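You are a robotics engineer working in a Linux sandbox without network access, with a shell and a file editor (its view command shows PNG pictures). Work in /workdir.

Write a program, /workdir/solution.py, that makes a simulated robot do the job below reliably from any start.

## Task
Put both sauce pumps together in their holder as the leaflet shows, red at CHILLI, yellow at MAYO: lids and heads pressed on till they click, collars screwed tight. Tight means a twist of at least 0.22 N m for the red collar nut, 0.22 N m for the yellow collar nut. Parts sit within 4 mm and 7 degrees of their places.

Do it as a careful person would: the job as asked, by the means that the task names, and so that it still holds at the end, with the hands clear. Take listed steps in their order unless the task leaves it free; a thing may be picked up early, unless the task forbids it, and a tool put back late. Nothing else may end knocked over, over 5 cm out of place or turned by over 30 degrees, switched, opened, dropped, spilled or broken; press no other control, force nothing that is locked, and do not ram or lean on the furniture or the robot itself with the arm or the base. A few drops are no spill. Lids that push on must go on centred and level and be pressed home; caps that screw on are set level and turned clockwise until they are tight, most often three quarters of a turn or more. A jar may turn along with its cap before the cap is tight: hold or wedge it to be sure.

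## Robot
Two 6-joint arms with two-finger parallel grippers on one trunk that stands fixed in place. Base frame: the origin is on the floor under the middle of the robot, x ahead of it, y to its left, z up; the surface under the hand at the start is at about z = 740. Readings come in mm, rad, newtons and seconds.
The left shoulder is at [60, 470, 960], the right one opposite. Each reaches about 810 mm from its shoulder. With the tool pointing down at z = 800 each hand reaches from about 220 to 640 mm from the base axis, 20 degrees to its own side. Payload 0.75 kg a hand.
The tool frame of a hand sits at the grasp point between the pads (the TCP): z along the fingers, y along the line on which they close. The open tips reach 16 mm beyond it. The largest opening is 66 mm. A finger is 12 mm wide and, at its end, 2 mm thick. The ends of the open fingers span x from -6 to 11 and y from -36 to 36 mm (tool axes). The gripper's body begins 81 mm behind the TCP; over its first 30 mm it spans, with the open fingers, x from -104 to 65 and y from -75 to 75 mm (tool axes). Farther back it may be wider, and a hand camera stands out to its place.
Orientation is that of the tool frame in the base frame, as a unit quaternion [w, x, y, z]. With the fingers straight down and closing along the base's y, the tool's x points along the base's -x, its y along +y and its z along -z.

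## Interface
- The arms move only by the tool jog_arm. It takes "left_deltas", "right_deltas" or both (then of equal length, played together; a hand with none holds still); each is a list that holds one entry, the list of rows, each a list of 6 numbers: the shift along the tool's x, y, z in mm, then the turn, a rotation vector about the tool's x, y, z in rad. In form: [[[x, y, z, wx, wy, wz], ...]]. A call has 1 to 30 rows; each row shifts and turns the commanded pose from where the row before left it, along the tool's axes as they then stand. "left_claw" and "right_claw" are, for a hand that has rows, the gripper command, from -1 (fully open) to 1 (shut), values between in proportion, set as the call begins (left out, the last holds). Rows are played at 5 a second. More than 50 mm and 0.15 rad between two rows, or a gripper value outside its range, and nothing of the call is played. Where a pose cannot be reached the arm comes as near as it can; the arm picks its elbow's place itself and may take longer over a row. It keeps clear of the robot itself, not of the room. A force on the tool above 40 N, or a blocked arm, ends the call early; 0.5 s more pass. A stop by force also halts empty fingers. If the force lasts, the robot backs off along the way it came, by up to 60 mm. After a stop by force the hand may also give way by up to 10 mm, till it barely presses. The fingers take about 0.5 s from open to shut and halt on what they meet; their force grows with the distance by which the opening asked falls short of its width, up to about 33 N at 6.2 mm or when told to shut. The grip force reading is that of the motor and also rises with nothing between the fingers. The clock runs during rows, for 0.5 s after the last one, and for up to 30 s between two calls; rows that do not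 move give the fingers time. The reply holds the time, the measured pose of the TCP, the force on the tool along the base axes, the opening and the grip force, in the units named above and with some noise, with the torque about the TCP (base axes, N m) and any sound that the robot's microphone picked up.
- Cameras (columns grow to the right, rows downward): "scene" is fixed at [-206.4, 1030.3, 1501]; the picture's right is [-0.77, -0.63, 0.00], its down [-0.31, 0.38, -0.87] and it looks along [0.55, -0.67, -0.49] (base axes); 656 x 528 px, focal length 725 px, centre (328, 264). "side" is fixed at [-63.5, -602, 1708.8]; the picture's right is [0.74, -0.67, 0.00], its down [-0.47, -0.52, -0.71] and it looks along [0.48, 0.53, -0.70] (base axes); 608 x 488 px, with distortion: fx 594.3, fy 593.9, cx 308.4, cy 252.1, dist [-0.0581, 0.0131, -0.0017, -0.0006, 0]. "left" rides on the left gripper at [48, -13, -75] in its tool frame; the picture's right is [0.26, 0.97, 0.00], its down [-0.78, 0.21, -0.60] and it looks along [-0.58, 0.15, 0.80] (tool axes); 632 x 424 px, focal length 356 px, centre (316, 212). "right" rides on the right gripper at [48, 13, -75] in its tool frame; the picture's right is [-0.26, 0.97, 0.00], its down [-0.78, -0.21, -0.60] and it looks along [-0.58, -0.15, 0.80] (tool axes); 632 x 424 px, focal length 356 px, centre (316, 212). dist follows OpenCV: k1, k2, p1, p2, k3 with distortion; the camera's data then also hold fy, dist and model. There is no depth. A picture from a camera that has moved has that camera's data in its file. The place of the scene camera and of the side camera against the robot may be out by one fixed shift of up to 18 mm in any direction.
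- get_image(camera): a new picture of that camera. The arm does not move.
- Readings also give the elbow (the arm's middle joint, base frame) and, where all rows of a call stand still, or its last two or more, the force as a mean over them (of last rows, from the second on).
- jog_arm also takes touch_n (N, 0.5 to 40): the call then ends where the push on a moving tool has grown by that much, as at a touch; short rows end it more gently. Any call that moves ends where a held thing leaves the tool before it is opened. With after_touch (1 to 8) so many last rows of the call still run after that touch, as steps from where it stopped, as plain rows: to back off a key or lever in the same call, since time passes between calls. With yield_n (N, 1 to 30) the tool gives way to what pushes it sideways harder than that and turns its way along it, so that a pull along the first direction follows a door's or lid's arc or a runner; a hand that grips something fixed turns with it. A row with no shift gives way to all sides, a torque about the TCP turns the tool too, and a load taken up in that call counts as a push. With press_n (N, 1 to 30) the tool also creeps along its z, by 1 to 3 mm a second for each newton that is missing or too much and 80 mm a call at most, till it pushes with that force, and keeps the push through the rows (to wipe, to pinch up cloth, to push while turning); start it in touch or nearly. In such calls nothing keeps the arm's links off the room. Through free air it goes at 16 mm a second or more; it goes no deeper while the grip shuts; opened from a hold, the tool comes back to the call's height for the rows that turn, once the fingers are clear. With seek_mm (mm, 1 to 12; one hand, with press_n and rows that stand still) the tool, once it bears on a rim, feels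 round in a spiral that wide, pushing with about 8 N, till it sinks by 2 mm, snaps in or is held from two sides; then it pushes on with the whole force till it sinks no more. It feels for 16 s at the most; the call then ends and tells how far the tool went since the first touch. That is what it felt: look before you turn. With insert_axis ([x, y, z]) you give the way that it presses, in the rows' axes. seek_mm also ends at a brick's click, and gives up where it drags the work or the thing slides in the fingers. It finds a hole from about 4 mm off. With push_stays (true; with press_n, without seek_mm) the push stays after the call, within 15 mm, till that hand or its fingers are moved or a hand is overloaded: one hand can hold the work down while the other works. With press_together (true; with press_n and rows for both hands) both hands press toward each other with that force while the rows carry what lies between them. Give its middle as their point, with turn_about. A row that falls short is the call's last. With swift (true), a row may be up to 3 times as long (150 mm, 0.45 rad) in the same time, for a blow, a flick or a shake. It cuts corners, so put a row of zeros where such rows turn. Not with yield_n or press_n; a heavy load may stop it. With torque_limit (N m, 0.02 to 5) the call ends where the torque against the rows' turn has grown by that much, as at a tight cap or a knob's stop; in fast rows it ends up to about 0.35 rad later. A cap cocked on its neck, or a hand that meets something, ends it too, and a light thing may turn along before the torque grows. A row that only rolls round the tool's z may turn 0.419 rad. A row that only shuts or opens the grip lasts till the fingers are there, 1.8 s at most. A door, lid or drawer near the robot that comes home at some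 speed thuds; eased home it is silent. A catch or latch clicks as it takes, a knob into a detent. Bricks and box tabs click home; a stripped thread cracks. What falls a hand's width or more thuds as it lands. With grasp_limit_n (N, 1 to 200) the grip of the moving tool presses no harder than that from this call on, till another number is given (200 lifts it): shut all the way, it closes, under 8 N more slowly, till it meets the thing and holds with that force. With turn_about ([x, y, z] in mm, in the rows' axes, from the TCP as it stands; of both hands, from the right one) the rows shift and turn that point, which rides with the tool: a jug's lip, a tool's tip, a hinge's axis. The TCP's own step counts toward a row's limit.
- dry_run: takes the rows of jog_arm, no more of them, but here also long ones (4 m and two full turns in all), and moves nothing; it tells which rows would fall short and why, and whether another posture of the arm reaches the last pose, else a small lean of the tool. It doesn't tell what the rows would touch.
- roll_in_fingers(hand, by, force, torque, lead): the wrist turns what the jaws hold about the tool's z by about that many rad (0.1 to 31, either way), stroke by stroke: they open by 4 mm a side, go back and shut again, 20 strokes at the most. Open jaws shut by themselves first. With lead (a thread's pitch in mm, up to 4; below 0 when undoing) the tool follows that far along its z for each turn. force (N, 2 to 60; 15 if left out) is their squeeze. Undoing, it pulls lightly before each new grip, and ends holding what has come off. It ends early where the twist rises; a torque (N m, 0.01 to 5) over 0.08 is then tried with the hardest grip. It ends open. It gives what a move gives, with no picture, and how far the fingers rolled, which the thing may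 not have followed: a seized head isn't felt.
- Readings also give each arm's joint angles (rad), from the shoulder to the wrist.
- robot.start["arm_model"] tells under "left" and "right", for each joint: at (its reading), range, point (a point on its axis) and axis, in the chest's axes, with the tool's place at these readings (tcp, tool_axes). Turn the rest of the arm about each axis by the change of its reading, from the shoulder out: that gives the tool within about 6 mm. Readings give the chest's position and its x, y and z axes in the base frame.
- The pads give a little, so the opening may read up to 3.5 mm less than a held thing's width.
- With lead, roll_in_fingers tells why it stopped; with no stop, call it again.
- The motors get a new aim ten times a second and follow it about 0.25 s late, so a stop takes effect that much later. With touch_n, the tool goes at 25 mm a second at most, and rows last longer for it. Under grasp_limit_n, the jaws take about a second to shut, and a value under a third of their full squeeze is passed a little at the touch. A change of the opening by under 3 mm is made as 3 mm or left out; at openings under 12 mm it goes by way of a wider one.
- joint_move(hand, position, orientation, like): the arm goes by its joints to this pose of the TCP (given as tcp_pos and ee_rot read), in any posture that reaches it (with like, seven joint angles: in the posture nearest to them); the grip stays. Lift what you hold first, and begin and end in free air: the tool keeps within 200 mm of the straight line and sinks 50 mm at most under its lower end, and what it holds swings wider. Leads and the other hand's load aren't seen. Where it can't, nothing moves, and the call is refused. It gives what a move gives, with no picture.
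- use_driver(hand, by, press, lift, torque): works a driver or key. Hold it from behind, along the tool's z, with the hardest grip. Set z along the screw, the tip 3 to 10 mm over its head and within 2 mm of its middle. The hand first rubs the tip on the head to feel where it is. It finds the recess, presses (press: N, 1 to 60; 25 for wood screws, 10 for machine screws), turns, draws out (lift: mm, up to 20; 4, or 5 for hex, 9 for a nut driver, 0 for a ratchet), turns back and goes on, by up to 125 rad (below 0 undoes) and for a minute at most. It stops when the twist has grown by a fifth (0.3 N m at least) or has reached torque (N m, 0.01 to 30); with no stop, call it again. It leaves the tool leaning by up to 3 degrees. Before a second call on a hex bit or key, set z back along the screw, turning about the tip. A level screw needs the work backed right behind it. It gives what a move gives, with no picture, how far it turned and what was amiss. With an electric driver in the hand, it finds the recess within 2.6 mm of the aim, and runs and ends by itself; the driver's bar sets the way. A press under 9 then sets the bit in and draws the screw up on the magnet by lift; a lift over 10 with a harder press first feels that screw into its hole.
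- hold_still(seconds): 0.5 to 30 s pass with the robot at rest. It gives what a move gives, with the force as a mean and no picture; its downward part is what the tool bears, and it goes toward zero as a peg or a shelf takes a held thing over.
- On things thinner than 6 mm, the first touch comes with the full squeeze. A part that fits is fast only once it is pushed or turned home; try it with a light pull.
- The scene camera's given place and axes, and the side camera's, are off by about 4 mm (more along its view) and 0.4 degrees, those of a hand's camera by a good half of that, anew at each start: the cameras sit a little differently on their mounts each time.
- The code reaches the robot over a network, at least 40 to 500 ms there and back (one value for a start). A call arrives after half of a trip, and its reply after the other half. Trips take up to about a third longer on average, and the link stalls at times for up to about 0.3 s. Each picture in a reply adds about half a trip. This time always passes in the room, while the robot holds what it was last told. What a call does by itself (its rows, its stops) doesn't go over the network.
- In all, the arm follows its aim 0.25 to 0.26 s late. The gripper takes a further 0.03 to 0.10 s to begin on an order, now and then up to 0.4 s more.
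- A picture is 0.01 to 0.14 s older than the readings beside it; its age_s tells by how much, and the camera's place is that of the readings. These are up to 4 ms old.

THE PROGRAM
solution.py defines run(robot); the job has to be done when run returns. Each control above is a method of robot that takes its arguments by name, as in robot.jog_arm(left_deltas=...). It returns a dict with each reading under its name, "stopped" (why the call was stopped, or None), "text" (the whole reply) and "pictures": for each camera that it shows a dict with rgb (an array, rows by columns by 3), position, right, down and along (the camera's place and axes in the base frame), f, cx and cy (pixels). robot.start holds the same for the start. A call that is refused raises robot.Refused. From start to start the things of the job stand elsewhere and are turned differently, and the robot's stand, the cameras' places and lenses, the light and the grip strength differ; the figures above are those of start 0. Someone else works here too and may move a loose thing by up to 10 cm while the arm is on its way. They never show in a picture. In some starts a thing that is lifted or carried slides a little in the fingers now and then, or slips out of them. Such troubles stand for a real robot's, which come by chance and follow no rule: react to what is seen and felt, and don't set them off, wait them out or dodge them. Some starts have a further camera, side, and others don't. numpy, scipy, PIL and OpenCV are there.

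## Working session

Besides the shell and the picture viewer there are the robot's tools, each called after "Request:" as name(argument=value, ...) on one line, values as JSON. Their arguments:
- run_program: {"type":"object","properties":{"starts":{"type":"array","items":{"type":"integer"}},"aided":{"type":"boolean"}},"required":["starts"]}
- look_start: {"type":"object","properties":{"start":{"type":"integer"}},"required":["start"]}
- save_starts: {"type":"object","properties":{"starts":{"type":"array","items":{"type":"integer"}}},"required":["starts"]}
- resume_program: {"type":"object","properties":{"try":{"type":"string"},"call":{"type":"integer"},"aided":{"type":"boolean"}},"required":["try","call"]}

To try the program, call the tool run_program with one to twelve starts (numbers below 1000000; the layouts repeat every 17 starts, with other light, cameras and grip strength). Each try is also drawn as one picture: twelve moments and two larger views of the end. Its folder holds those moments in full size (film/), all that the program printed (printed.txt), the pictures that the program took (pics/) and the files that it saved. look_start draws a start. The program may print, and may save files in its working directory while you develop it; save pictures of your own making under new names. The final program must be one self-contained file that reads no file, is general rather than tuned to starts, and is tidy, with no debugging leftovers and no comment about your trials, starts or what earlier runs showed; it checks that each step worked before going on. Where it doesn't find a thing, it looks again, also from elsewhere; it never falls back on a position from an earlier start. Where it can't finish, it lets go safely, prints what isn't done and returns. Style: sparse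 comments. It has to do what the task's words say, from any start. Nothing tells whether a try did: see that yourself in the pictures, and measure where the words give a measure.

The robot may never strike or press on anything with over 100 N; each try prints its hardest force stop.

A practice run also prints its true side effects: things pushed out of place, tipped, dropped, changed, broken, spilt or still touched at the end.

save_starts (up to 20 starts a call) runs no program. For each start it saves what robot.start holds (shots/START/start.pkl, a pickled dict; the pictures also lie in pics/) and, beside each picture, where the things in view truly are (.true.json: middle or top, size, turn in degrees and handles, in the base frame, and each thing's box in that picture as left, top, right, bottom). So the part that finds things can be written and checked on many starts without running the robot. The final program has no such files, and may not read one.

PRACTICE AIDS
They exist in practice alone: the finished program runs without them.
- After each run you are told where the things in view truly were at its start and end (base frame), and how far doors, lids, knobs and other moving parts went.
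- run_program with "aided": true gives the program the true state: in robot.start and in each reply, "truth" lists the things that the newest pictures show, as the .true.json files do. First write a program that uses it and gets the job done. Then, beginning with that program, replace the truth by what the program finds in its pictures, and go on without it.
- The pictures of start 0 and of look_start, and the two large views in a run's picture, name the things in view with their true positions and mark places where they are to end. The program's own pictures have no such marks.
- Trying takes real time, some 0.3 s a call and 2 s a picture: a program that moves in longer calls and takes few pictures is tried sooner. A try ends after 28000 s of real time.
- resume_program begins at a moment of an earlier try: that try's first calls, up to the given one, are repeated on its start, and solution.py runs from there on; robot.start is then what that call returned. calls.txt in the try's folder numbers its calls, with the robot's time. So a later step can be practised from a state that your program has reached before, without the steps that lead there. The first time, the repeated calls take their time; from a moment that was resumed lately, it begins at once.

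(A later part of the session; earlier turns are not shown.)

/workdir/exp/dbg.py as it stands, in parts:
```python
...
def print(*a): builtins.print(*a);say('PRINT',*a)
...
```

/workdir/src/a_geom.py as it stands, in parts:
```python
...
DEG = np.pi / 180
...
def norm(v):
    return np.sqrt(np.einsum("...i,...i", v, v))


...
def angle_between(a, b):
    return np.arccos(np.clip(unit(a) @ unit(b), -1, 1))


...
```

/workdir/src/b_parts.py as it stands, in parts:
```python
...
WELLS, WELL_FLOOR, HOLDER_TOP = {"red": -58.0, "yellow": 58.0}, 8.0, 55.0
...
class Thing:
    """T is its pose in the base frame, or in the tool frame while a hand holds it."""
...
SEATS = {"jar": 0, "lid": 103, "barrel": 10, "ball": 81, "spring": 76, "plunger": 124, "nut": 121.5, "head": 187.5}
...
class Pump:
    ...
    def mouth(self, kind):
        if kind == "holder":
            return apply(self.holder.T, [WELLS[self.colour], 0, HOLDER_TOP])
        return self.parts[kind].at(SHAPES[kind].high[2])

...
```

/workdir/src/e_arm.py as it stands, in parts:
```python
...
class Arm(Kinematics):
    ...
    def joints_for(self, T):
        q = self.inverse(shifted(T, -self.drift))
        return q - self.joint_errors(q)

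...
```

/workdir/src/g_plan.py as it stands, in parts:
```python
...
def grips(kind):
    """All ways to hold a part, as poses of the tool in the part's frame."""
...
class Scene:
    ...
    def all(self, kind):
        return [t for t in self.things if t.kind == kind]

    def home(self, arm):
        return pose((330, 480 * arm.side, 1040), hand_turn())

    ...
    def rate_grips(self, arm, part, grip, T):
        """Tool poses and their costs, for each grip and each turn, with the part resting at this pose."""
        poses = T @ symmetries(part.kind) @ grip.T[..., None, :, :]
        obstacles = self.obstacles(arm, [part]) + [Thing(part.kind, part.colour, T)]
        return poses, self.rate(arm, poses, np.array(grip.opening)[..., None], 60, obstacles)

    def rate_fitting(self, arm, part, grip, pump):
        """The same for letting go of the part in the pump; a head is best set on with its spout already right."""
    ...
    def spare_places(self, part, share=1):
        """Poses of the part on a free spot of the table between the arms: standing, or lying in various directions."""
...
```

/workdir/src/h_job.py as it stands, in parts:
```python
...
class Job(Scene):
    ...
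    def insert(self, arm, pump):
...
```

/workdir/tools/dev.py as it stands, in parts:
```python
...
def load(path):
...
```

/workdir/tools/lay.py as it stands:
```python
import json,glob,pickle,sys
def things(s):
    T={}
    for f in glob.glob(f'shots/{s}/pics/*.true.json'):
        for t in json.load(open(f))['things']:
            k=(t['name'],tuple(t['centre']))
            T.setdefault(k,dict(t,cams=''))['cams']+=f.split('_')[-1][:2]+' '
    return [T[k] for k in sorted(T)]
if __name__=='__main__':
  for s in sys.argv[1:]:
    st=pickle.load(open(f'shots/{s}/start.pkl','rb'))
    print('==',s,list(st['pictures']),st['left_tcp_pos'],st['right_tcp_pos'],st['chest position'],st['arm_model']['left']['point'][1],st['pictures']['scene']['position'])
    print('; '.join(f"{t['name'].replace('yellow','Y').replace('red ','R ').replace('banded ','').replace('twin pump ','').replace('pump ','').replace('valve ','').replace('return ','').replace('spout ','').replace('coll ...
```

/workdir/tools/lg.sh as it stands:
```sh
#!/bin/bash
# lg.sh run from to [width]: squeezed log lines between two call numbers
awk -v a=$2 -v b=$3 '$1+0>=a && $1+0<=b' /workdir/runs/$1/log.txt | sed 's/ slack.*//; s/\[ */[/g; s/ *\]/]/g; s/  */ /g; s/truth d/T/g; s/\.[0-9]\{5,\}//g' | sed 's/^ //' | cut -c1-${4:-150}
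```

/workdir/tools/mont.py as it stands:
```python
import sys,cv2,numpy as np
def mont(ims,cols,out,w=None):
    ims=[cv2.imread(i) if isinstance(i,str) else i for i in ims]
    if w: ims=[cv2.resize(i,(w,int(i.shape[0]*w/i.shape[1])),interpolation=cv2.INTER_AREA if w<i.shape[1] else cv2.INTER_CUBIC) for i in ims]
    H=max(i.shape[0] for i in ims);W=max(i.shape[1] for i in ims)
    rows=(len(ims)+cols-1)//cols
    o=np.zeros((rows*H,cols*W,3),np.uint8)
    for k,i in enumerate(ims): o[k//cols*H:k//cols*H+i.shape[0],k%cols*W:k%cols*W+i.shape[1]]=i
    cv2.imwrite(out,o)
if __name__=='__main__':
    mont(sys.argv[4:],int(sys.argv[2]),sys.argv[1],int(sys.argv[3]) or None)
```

View /workdir/view/a.png

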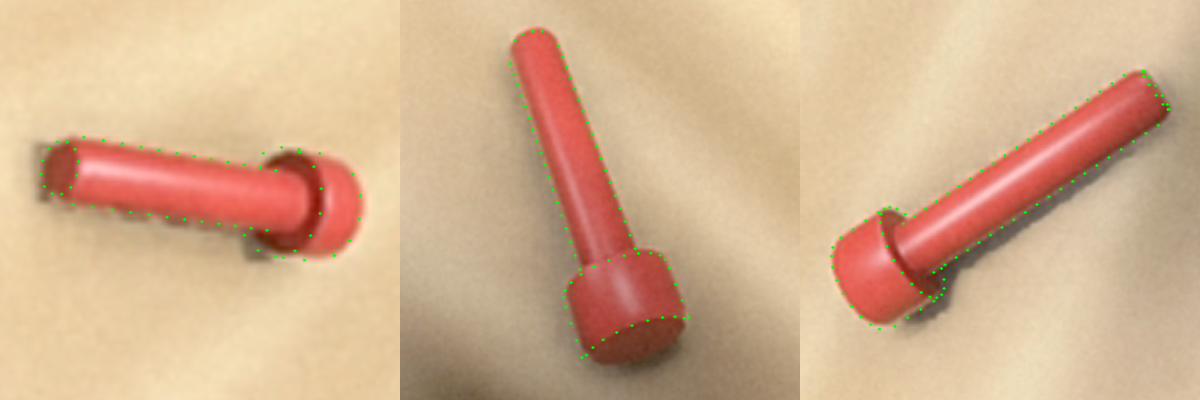

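```bash
cd /workdir && cat >> tools/dev.py <<'E'
def scene_at(path):
    D=pickle.load(open(path,'rb'));st=pickle.load(open('shots/2/start.pkl','rb'))
    class Rb: start=st
    S=Job(Rb);A={a.name:a for a in S.arms}
    for a,e,c in zip(S.arms,D['errors'],D['cast']): a.errors,a.cast=e,c;a.q=a.joints_for(S.home(a))
    S.things=[Thing(*t[:3]) for t in D['things']];S.holder=S.all('holder')[0];S.pumps=[Pump(c,S.holder) for c in WELLS]
    for p in S.pumps:
        for k in SEATS:
            for t in S.all(k):
                if norm((t.T[:3,3]-p.mouth('holder'))[:2])<10: p.parts[k]=t
    return S,S.things[D['ts'][0]]
E
cat > /tmp/b.py <<'E'
import sys; sys.path.insert(0,'tools')
from dev import *
lean=lambda T:angle_between(T[:3,2],-Z)/DEG
for n in ('0968','1008','1143','1227'):
    S,part=scene_at(f'runs/044_start208/dbg/{n}_confirm_plunger.pkl');pump=S.pumps[0];grip=grips('plunger')
    R=[S.rate_grips(a,part,grip,part.T) for a in S.arms];taking=np.array([r[1].min(1) for r in R])+grip.cost
    fitting=np.array([S.rate_fitting(a,part,grip,pump)[1].min(1) for a in S.arms]);c=taking+fitting;i=np.unravel_index(c.argmin(),c.shape)
    print(n,part.axis,'direct',i[0],c.min().round(1),taking[i].round(1),grip.cost[i[1]],round(lean(grip.T[i[1]])),'mins',taking.min().round(1),fitting.min().round(1))
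print([round(float((np.array([S.rate_grips(a,part,grip,p)[1].min(1) for a in S.arms])+grip.cost+fitting).min()),1) for p in S.spare_places(part)])
th=np.array([S.rate_grips(a,part,grip,S.spare_places(part)[0])[1].min(1) for a in S.arms]);print((taking+th/3).min(),(taking+th).min())
E
python3 /tmp/b.py;  tools/lg.sh 044_start205 1751 2070 400 | grep -v "^[0-9]* fit\|confirm\|settle" | awk '{ if ($2=="head") {n=split($0,a,"|"); print a[1] "|" a[n-1] "|" a[n]} else print }' | cut -c1-130
```

```text
0968 [-0.01 -1.   -0.05] direct 1 7.3 3.4 1.275 64 mins 2.4 0.1
1008 [ 0.5   0.87 -0.05] direct 0 7.9 5.8 1.275 56 mins 4.0 0.1
1143 [ 0.49  0.87 -0.05] direct 0 7.9 5.7 1.275 56 mins 4.0 0.1
1227 [ 0.49  0.87 -0.05] direct 0 7.8 5.7 1.275 56 mins 3.9 0.1
[0.7, 6.3, 5.1, 4.6, 5.0, 6.6, 6.4, 7.5, 6.4, 6.5, 6.3, 6.0, 6.0]
6.111932405087997 7.843698842482019
1751 match red head 0.61 d[-1.8 -0.2 -0. 1.2 -0.9 0.3] T[-4.1 -2.7 -0.5] y89 t2
1751 head T2 T[-3.7 -2.5 -0.1] y89 t2 | plunger T1 T[-3.5 -2.3 -1.] y-10 t0 | nut T0 T[-4.3 -3.3 0.1] y117 t0
1751 match red head 0.70 d[0.6 0.3 -0.1 -0.2 -0.1 0.] T[-4.2 -2.8 -0.1] y89 t2
1751 check_seat right red head (5) True [0. 0.2 0.8 0.9 -1.3 0.6]
1751 install yellow head [t=3126]
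1751 take right yellow head 
1758 match yellow head 0.65 d[-0.5 -0.1 0. -0. -0. -0.8] 
1770 reach_round right (12) lean 3 miss [1. 0.6 -0.4]
1771 shut right (1) 31.5
1772 set_down right 
1781 match yellow head 0.69 d[-1. -1. 0.6 -0.3 -0.3 0.4] 
1781 match yellow head 0.72 d[-0. -0. 0. 0. -0. 0.] 
1781 inspect right (6) lean 1
1787 descend (1) [-0.2 -0.5 -3.] F[-1.3 -3.7 1.4] 
1789 take left yellow head 
1797 match yellow head 0.61 d[-0.8 -0.3 -0.1 0. -0.1 1.] 
1806 reach_round left (9) lean 24 miss [0.6 -0.6 0.4]
1807 shut left (1) 31.5
1808 insert left 
1824 match yellow head 0.63 d[0.7 0.4 0.6 0.3 -0. -0.5] 
1824 match yellow head 0.53 d[-0.1 -0. 0.1 0.2 -0. -0.] 
1824 head T0 | plunger T3 T[-5.2 -0.6 -0.3] y-87 t0 | nut T0 T[-3.8 -3. 1.] y68 t0
1824 inspect left (13) lean 24
1824 feed left plunger 0 0.8 
1832 dip 943 (2) 4.9 F[-1.8 2.7 3.] 
1839 dip 943 (2) 4.6 F[-1.6 2. 1.3] 
1848 dip 943 (2) 4.4 F[-2.8 3.7 3.4] 
1862 match yellow head 0.66 d[-0.2 0.2 0.4 -0.2 -0.4 -0.1] 
1862 match yellow head 0.62 d[0. 0. 0. 0. 0.1 0.] 
1862 head T2 | plunger T6 T[-5.6 -3.5 -0.2] y-87 t0 | nut T1 T[-3.7 -4.7 0.7] y69 t0
1862 inspect left (13) lean 25
1870 dip 943 (2) 4.9 F[-4.4 2.7 2.2] 
1879 dip 943 (2) 4.9 F[-2.9 2.5 1.2] 
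1888 dip 943 (2) 4.9 F[-1.2 1.1 1.7] 
1897 dip 943 (2) 4.8 F[0.8 -0.5 0.6] 
1910 match yellow head 0.67 d[-0.1 0. 0.2 -0.1 -0.4 0.] 
1910 match yellow head 0.65 d[-0. -0. 0. 0.1 0.1 0.] 
1910 head T2 | plunger T8 T[-6.1 -3.6 -0.1] y-86 t0 | nut T1 T[-3. -4.4 1.] y69 t0
1910 inspect left (12) lean 25
1918 dip 943 (2) 4.9 F[-5. 4.9 2.9] 
1927 dip 943 (2) 4.8 F[-2.5 3. 1.6] 
1936 dip 943 (2) 4.8 F[-4.9 4.6 4.1] 
1945 dip 943 (2) 4.9 F[-5.1 4.7 3.9] 
1958 match yellow head 0.65 d[0.1 -0.1 -0.4 0. -0. -0.1] 
1958 match yellow head 0.62 d[-0. 0. 0.1 -0. 0. 0.] 
1958 head T1 | plunger T2 T[-1.1 -3.7 -0.2] y-86 t0 | nut T1 T[-2. -3.2 1.] y69 t0
1958 inspect left (12) lean 24
1961 dip 943 (2) -0.2 F[-2.8 4.4 4.4] 
1964 descend (3) [0.6 0.8 -4.2] F[2.6 -3.1 1.6] 
1973 dip 943 (2) 4.5 F[-4.7 4.4 8.8] 
1982 dip 943 (2) 4.7 F[-0.8 0.8 4.2] 
1991 dip 943 (2) 4.6 F[-3.7 4.1 6.3] 
2004 match yellow head 0.68 d[-0.2 -0.5 -0.2 0.1 -0.2 -0.2] 
2004 match yellow head 0.61 d[-0.1 -0. 0.1 -0.1 -0. -0.] 
2004 head T1 | plunger T1 T[-3.2 -4.6 -0.3] y-85 t0 | nut T1 T[-3.8 -3.5 1.2] y69 t0
2004 inspect left (12) lean 24
2013 dip 943 (3) 1.8 F[-3.4 2.8 0.4] 
2014 descend (1) [-1.2 -2.6 -6.6] F[5.9 -5.8 1.3] 
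2019 dip 943 (2) 4.8 F[-3.2 2.1 6.2] 
2028 dip 943 (2) 4.7 F[-2.9 2.7 6.7] 
2037 dip 943 (2) 4.5 F[-1.2 1.4 2.2] 
2051 match yellow head 0.66 d[-0. 0.4 0.4 -0. -0.5 -0.] 
2051 match yellow head 0.63 d[0. 0. -0. 0.1 0.1 -0.] 
2051 head T2 | plunger T1 T[-3.4 -4.1 -0.3] y-85 t0 | nut T1 T[-3.7 -2.8 0.8] y69 t0
2051 inspect left (13) lean 25
2059 dip 943 (2) 4.7 F[-0.8 0.6 3.4] 
2060 PRINT the yellow head does not go past the plunger; trying again
2060 back_off 
2060 insert left 
```

```bash
cd /workdir && wc -l src/*.py && cat src/a_geom.py src/b_parts.py
```

```text
  279 src/a_geom.py
  107 src/b_parts.py
   85 src/c_kin.py
  299 src/d_view.py
  223 src/e_arm.py
  201 src/f_find.py
  254 src/g_plan.py
  531 src/h_job.py
 1979 total
"""Assembles the twin sauce pump with two arms, guided by the hand cameras. Units: mm, rad, N."""
import os

os.environ.setdefault("OPENBLAS_NUM_THREADS", "1")

import collections
import contextlib
import functools
import itertools
import re

import cv2
import numpy as np
from scipy import ndimage
from scipy.sparse.csgraph import dijkstra
from scipy.spatial.transform import Rotation

cv2.setNumThreads(1)

DEG = np.pi / 180
X, Y, Z = np.eye(3)
TABLE = 740.0


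# ---------------------------------------------------------------- geometry

def norm(v):
    return np.sqrt(np.einsum("...i,...i", v, v))


def unit(v):
    return v / np.maximum(norm(v), 1e-9)[..., None]


def rot(v):
    return cv2.Rodrigues(np.asarray(v, float))[0]


def yaws(degrees):
    return np.array([rot(angle * DEG * Z) for angle in degrees])


def rotvec(R):
    return Rotation.from_matrix(R).as_rotvec()


def heading(angle):
    return np.stack([np.cos(angle), np.sin(angle), np.zeros_like(angle, float)], -1)


def bearing(v):
    return np.arctan2(v[1], v[0])


def wrap(angle):
    return (angle + np.pi) % (2 * np.pi) - np.pi


def angle_between(a, b):
    return np.arccos(np.clip(unit(a) @ unit(b), -1, 1))


def swing(a, b):
    """The smallest rotation that takes direction a to direction b."""
    return rot(unit(np.cross(a, b + 1e-7 * X)) * angle_between(a, b))


def pose(p=(0, 0, 0), R=None):
    T = np.eye(4)
    T[:3, 3] = p
    if R is not None:
        T[:3, :3] = R
    return T


def inv(T):
    return pose(-T[:3, :3].T @ T[:3, 3], T[:3, :3].T)


def apply(T, P):
    return np.asarray(P, float) @ T[:3, :3].T + T[:3, 3]


def unapply(T, P):
    return (P - T[:3, 3]) @ T[:3, :3]


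def shifted(T, v):
    T = T.copy()
    T[..., :3, 3] += v
    return T


def turned(T, R, about):
    return pose(about + R @ (T[:3, 3] - about), R @ T[:3, :3])


def nudged(T, d):
    return pose(T[:3, 3] + d[:3], rot(d[3:]) @ T[:3, :3])


def offset(T, origin):
    return np.r_[T[:3, 3] - origin[:3, 3], rotvec(T[:3, :3] @ origin[:3, :3].T)]


def separation(a, b):
    step = offset(a, b)
    return max(norm(step[:3]), 280 * norm(step[3:]))


def grid(*axes):
    return np.stack(np.meshgrid(*axes, indexing="ij"), -1).reshape(-1, len(axes)).astype(float)


def line_points(a, b, step):
    n = max(1, int(norm(b - a) / step))
    return a + np.outer((np.arange(n) + 0.5) / n, b - a), np.tile(unit(b - a), (n, 1))


def circle_points(r, z, step):
    angle = np.linspace(0, 2 * np.pi, max(12, int(2 * np.pi * r / step)), endpoint=False)
    return r * heading(angle) + z * Z, heading(angle + np.pi / 2)


def joined(pairs):
    return tuple(np.concatenate(column) for column in zip(*pairs))


class Lathe:
    """A solid of revolution about z; the (r, z) profile runs anticlockwise."""

    def __init__(self, profile, rims=None):
        self.profile = np.array(profile, float)
        self.a, self.b = self.profile, np.roll(self.profile, -1, 0)
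        if rims is None:
            out = self.b - self.a
            into = np.roll(out, 1, 0)
            convex = into[:, 0] * out[:, 1] - into[:, 1] * out[:, 0] >= 0
            rims = self.a[convex & (self.a[:, 0] > 0)]
        self.rims = rims
        self.radius, self.top = self.profile.max(0)
        self.foot = self.profile[:, 1].min()
        solid = np.zeros((int(4 * (self.top - self.foot + 40)), int(4 * (self.radius + 20))), np.uint8)
        cv2.fillPoly(solid, [np.rint(4 * (self.profile + [0, 20 - self.foot])).astype(np.int32)], 1)
        self.field = (cv2.distanceTransform(1 - solid, cv2.DIST_L2, 5) - cv2.distanceTransform(solid, cv2.DIST_L2, 5)) / 4
        self.hull = np.concatenate([circle_points(r, z, 12)[0] for r, z in rims])
        walls = np.concatenate([line_points(a, b, 12)[0] for a, b in zip(self.a, self.b) if b[1] > a[1]])
        self.skin = np.concatenate([self.hull] + [circle_points(r, z, 20)[0] for r, z in walls])

    def edges(self, eye, step):
        found = [circle_points(r, z, step) for r, z in self.rims]
        for (r0, z0), (r1, z1) in zip(self.a, self.b):
            if z1 - z0 > 2:
                c = (r0 + (r1 - r0) * (eye[2] - z0) / (z1 - z0)) / max(norm(eye[:2]), 1e-6)
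                for side in (-1, 1) if abs(c) < 1 else ():
                    out = heading(bearing(eye) + side * np.arccos(c))
                    found.append(line_points(r0 * out + z0 * Z, r1 * out + z1 * Z, step))
        return joined(found)

    def hit(self, eye, rays):
        (r0, z0), (r1, z1) = self.a.T, self.b.T
        flat = z0 == z1
        slope = (r1 - r0) / np.where(flat, 1, z1 - z0)
        dz = rays[:, 2:] + 1e-12
        rr, er, ee = (rays[:, :2] ** 2).sum(1, keepdims=True), rays[:, :2] @ eye[:2, None], eye[:2] @ eye[:2]
        t = (z0 - eye[2]) / dz
        r = np.sqrt(np.maximum(rr * t * t + 2 * er * t + ee, 0))
        first = np.where(flat & ((r - r0) * (r - r1) <= 0) & (t > 0), t, np.inf)
        k = r0 + slope * (eye[2] - z0)
        a, b, c = rr - (slope * dz) ** 2 + 1e-12, er - k * slope * dz, ee - k * k
        disc = b * b - a * c
        for side in (-1, 1):
            t = (-b + side * np.sqrt(np.abs(disc))) / a
            z = eye[2] + t * dz
            first = np.minimum(first, np.where(~flat & (disc > 0) & ((z - z0) * (z - z1) <= 0) & (t > 0), t, np.inf))
        return first.min(1)

    def distance(self, P):
        r, z = np.hypot(P[..., 0], P[..., 1]), P[..., 2]
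        far = np.hypot(np.maximum(r - self.radius, 0), z - np.clip(z, self.foot, self.top))
        i = np.clip(4 * (z + 20 - self.foot) + 0.5, 0, self.field.shape[0] - 1).astype(int)
        j = np.clip(4 * r + 0.5, 0, self.field.shape[1] - 1).astype(int)
        return np.where(far < 19, self.field[i, j], far)


class Box:
    def __init__(self, low, high):
        self.low, self.high = np.array(low, float), np.array(high, float)
        self.corners = grid(*zip(low, high))
        self.sides = [(a, b) for a, b in itertools.combinations(self.corners, 2) if (a != b).sum() == 1]
        self.hull = np.r_[self.corners, self.edges(None, 40)[0]]

    def edges(self, eye, step):
        return joined([line_points(a, b, step) for a, b in self.sides])

    def hit(self, eye, rays):
        a, b = (self.low - eye) / (rays + 1e-12), (self.high - eye) / (rays + 1e-12)
        enter, leave = np.minimum(a, b).max(1), np.maximum(a, b).min(1)
        return np.where((enter < leave) & (enter > 0), enter, np.inf)

    def distance(self, P):
        d = np.maximum(self.low - P, P - self.high)
        return norm(np.maximum(d, 0)) + np.minimum(d.max(-1), 0)


class Sphere:
    """A mirror ball; the horizon that it reflects is one of its edges."""

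    def __init__(self, radius):
        self.radius = radius
        self.hull = self.skin = radius * unit(grid(*[(-1, 0, 1)] * 3))

    def edges(self, eye, step):
        z = self.radius ** 2 / norm(eye)
        R = swing(Z, unit(eye))
        level, along = circle_points(1, 0, step / self.radius)
        horizon = unit(level + unit(eye))
        return joined([[v @ R.T for v in circle_points(np.sqrt(self.radius ** 2 - z * z), z, step)],
                       [self.radius * horizon, unit(unit(level + 0.01 * along + unit(eye)) - horizon)]])

    def hit(self, eye, rays):
        b = rays @ eye
        disc = b * b - eye @ eye + self.radius ** 2
        return np.where((disc > 0) & (b < 0), -b - np.sqrt(np.abs(disc)), np.inf)

    def distance(self, P):
        return norm(P) - self.radius


class Shape:
    """A union of solids, each at its own pose."""

    def __init__(self, *solids):
        self.solids = [s if isinstance(s, tuple) else (s, pose()) for s in solids]
        self.hull = np.concatenate([apply(T, s.hull) for s, T in self.solids])
        self.low, self.high = self.hull.min(0), self.hull.max(0)
        self.middle, self.reach = (self.low + self.high) / 2, norm(self.high - self.low) / 2

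    def edges(self, eye, step):
        found = []
        for solid, T in self.solids:
            P, D = solid.edges(unapply(T, eye), step)
            found.append((apply(T, P), D @ T[:3, :3].T))
        P, D = joined(found)
        seen = self.hit(eye, unit(P - eye)) > norm(P - eye) - 1.0
        return P[seen], D[seen]

    def hit(self, eye, rays):
        return np.min([s.hit(unapply(T, eye), rays @ T[:3, :3]) for s, T in self.solids], 0)

    def distance(self, P):
        return np.min([s.distance(unapply(T, P)) for s, T in self.solids], 0)


class Bored(Shape):
    """The first solid with the others cut out of its top."""

    def hit(self, eye, rays):
        t = self.solids[0][0].hit(eye, rays)
        P = eye + np.minimum(t, 1e4)[:, None] * rays
        for well, T in self.solids[1:]:
            local = unapply(T, P)
            r, down = local[:, :2], np.minimum(rays[:, 2], -1e-9)
            a, b = (rays[:, :2] ** 2).sum(1) + 1e-12, (r * rays[:, :2]).sum(1)
            wall = (-b + np.sqrt(np.abs(b * b - a * ((r * r).sum(1) - well.radius ** 2)))) / a
            inside = (norm(r) < well.radius) & (local[:, 2] > well.top - 0.01)
            t = np.where(inside, t + np.minimum(wall, (well.foot - well.top) / down), t)
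        return t

    def distance(self, P):
        d = self.solids[0][0].distance(P)
        for well, T in self.solids[1:]:
            local = unapply(T, P)
            d = np.maximum(d, np.minimum(well.radius - norm(local[..., :2]), local[..., 2] - well.foot))
        return d


def tube(inner, outer, foot, top):
    return Lathe([(inner, foot), (outer, foot), (outer, top), (inner, top)])


# ---------------------------------------------------------------- the things of the job

TRAY_FLOOR, TRAY_RIM, COIL = 8.0, 16.0, 5.3
WELLS, WELL_FLOOR, HOLDER_TOP = {"red": -58.0, "yellow": 58.0}, 8.0, 55.0
WELL = Lathe([(0, WELL_FLOOR), (43.5, WELL_FLOOR), (43.5, HOLDER_TOP), (0, HOLDER_TOP)], [(43.5, HOLDER_TOP)])
SHAPES = {
    "holder": Bored(Box((-118, -60, 0), (118, 60, HOLDER_TOP)), *[(WELL, pose(x * X)) for x in WELLS.values()]),
    "tray": Shape(
        Box((-155, -115, 0), (155, 115, TRAY_FLOOR)),
        Box((-156, -116, 0), (-153, 116, TRAY_RIM)), Box((153, -116, 0), (156, 116, TRAY_RIM)),
        Box((-156, -116, 0), (156, -113, TRAY_RIM)), Box((-156, 113, 0), (156, 116, TRAY_RIM)),
        (tube(6.5, 11, 8, 48), pose(70 * Y)), tube(11.5, 16, 8, 13),
        (tube(0, 6.5, 8, 20), pose(-70 * Y)), (tube(4.5, 9, 8, 18), pose((-100, 8, 0)))),
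    "leaflet": Shape(Box((0, -210, 0), (222, 210, 4)), (Box((0, -210, 0), (3, 210, 297)), pose(4 * Z, rot(30 * DEG * Y)))),
    "jar": Shape(Lathe([(0, 0), (42, 0), (42, 110), (38.5, 110), (38.5, 4), (0, 4)],
                       [(42, 0), (42, 59.4), (42, 99), (42, 110), (38.5, 110)])),
    "lid": Shape(Lathe([(16, 0), (37.5, 0), (37.5, 8), (44, 8), (44, 12), (20, 12), (20, 28), (16, 28)])),
    "barrel": Shape(Lathe([(0, 0), (6, 0), (6, 50), (15, 60), (15, 121), (19.5, 121), (19.5, 129), (12, 129), (12, 62), (0, 62)],
                          [(6, 0), (19.5, 121), (19.5, 129), (12, 129)])),
    "ball": Shape(Sphere(7)),
    "spring": Shape(tube(0, 10.8, 1.2, 46.8)),
    "plunger": Shape(Lathe([(0, 0), (11, 0), (11, 14), (6, 14), (6, 74), (4.7, 76), (0, 76)], [(10.8, 0.6), (10.9, 13.9), (4.7, 76)])),
    "nut": Shape(Lathe([(21, 0), (26, 0), (26, 23), (7, 23), (7, 18), (21, 18)])),
    "head": Shape(Lathe([(6, 0), (16, 0), (16, 22), (18, 22), (18, 26), (17, 27), (0, 27), (0, 14), (6, 14)],
                        [(6, 0), (16, 0), (18, 22), (17.4, 26.7)]),
                  (tube(0, 4.5, 16, 47), pose((0, 0, 17), rot(90 * DEG * X))),
                  (tube(0, 4.5, 0, 10), pose((0, -47, 17), rot(135 * DEG * X)))),
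}
SOCKET = np.array([0, 70, TRAY_FLOOR])
STANDING = np.array([10, 10, 0.3, 0.3 * DEG, 0.3 * DEG, 10 * DEG])
LOOSE = np.array([10, 10, 8, 10 * DEG, 10 * DEG, 10 * DEG])
SEATED = np.array([1.2, 1.2, 0.7, 0.7 * DEG, 0.7 * DEG, 0.7 * DEG])
JUST_SET = np.array([3, 3, 3, 2 * DEG, 2 * DEG, 8 * DEG])
WOBBLY = np.array([0.5, 0.5, 0.5, 3 * DEG, 3 * DEG, 0.7 * DEG])


class Thing:
    """T is its pose in the base frame, or in the tool frame while a hand holds it."""

    def __init__(self, kind, colour, T):
        self.kind, self.colour, self.T = kind, colour, T
        self.shape = SHAPES[kind]
        self.hand, self.grip, self.sure, self.fast = None, None, kind != "ball", False

    def __str__(self):
        return f"{self.colour} {self.kind}" if self.colour in ("red", "yellow") else self.kind

    @property
    def place(self):
        return self.T if self.hand is None else self.hand.tool @ self.T

    @property
    def middle(self):
        return apply(self.place, self.shape.middle)

    @property
    def axis(self):
        return self.place[:3, 2]

    @property
    def tilt(self):
        return angle_between(self.axis, Z)

    @property
    def hold(self):
        return self.grip._replace(T=inv(self.T))

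    def at(self, height):
        return apply(self.place, height * Z)

    def freedoms(self, spread, about=None):
        """Pose changes by the spread along each axis and round each axis through a point, the middle if none is given."""
        lever = self.T[:3, 3] - (apply(self.T, self.shape.middle) if about is None else about)
        changes = np.diag(spread).astype(float)
        changes[3:, :3] = np.cross(changes[3:, 3:], lever)
        return changes[np.abs(spread) > [0.5] * 3 + [DEG] * 3]


# The parts in the leaflet's order, with the height of each one's foot (the ball's middle) above the floor of its well.
SEATS = {"jar": 0, "lid": 103, "barrel": 10, "ball": 81, "spring": 76, "plunger": 124, "nut": 121.5, "head": 187.5}
UNFASTENED = {"nut": 9, "head": 5}
DROPPED_IN, HIDDEN = ("barrel", "ball", "spring"), ("ball", "spring")
# The narrow places on a part's way down: whose top it has to pass, with which height of its own, and how far off it may be.
ENTRIES = {"jar": [("holder", 0, 1.1)], "lid": [("jar", 0, 0.8)], "barrel": [("lid", 0, 4), ("lid", 55, 1.2)],
           "ball": [("barrel", 0, 1.2)], "spring": [("barrel", 0, 0.8)], "plunger": [("barrel", 0, 0.8)],
           "nut": [("plunger", 0, 4), ("plunger", 17.5, 0.8), ("barrel", 0, 0.8)], "head": [("plunger", 0, 0.8)]}
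HOVER = 20


class Pump:
    def __init__(self, colour, holder):
        self.colour, self.holder, self.parts = colour, holder, {}

    def in_sight(self):
        return [self.holder] + [t for t in self.parts.values() if t.kind not in HIDDEN][-4:]

    def mouth(self, kind):
        if kind == "holder":
            return apply(self.holder.T, [WELLS[self.colour], 0, HOLDER_TOP])
        return self.parts[kind].at(SHAPES[kind].high[2])

    def seat(self, kind):
        """Where a part belongs; a head there points its spout to the side of the labels."""
        guide = ENTRIES[kind][-1][0]
        return pose(np.r_[self.mouth(guide)[:2], TABLE + WELL_FLOOR + SEATS[kind]], rot(bearing(self.holder.T[:3, 0]) * Z))
```

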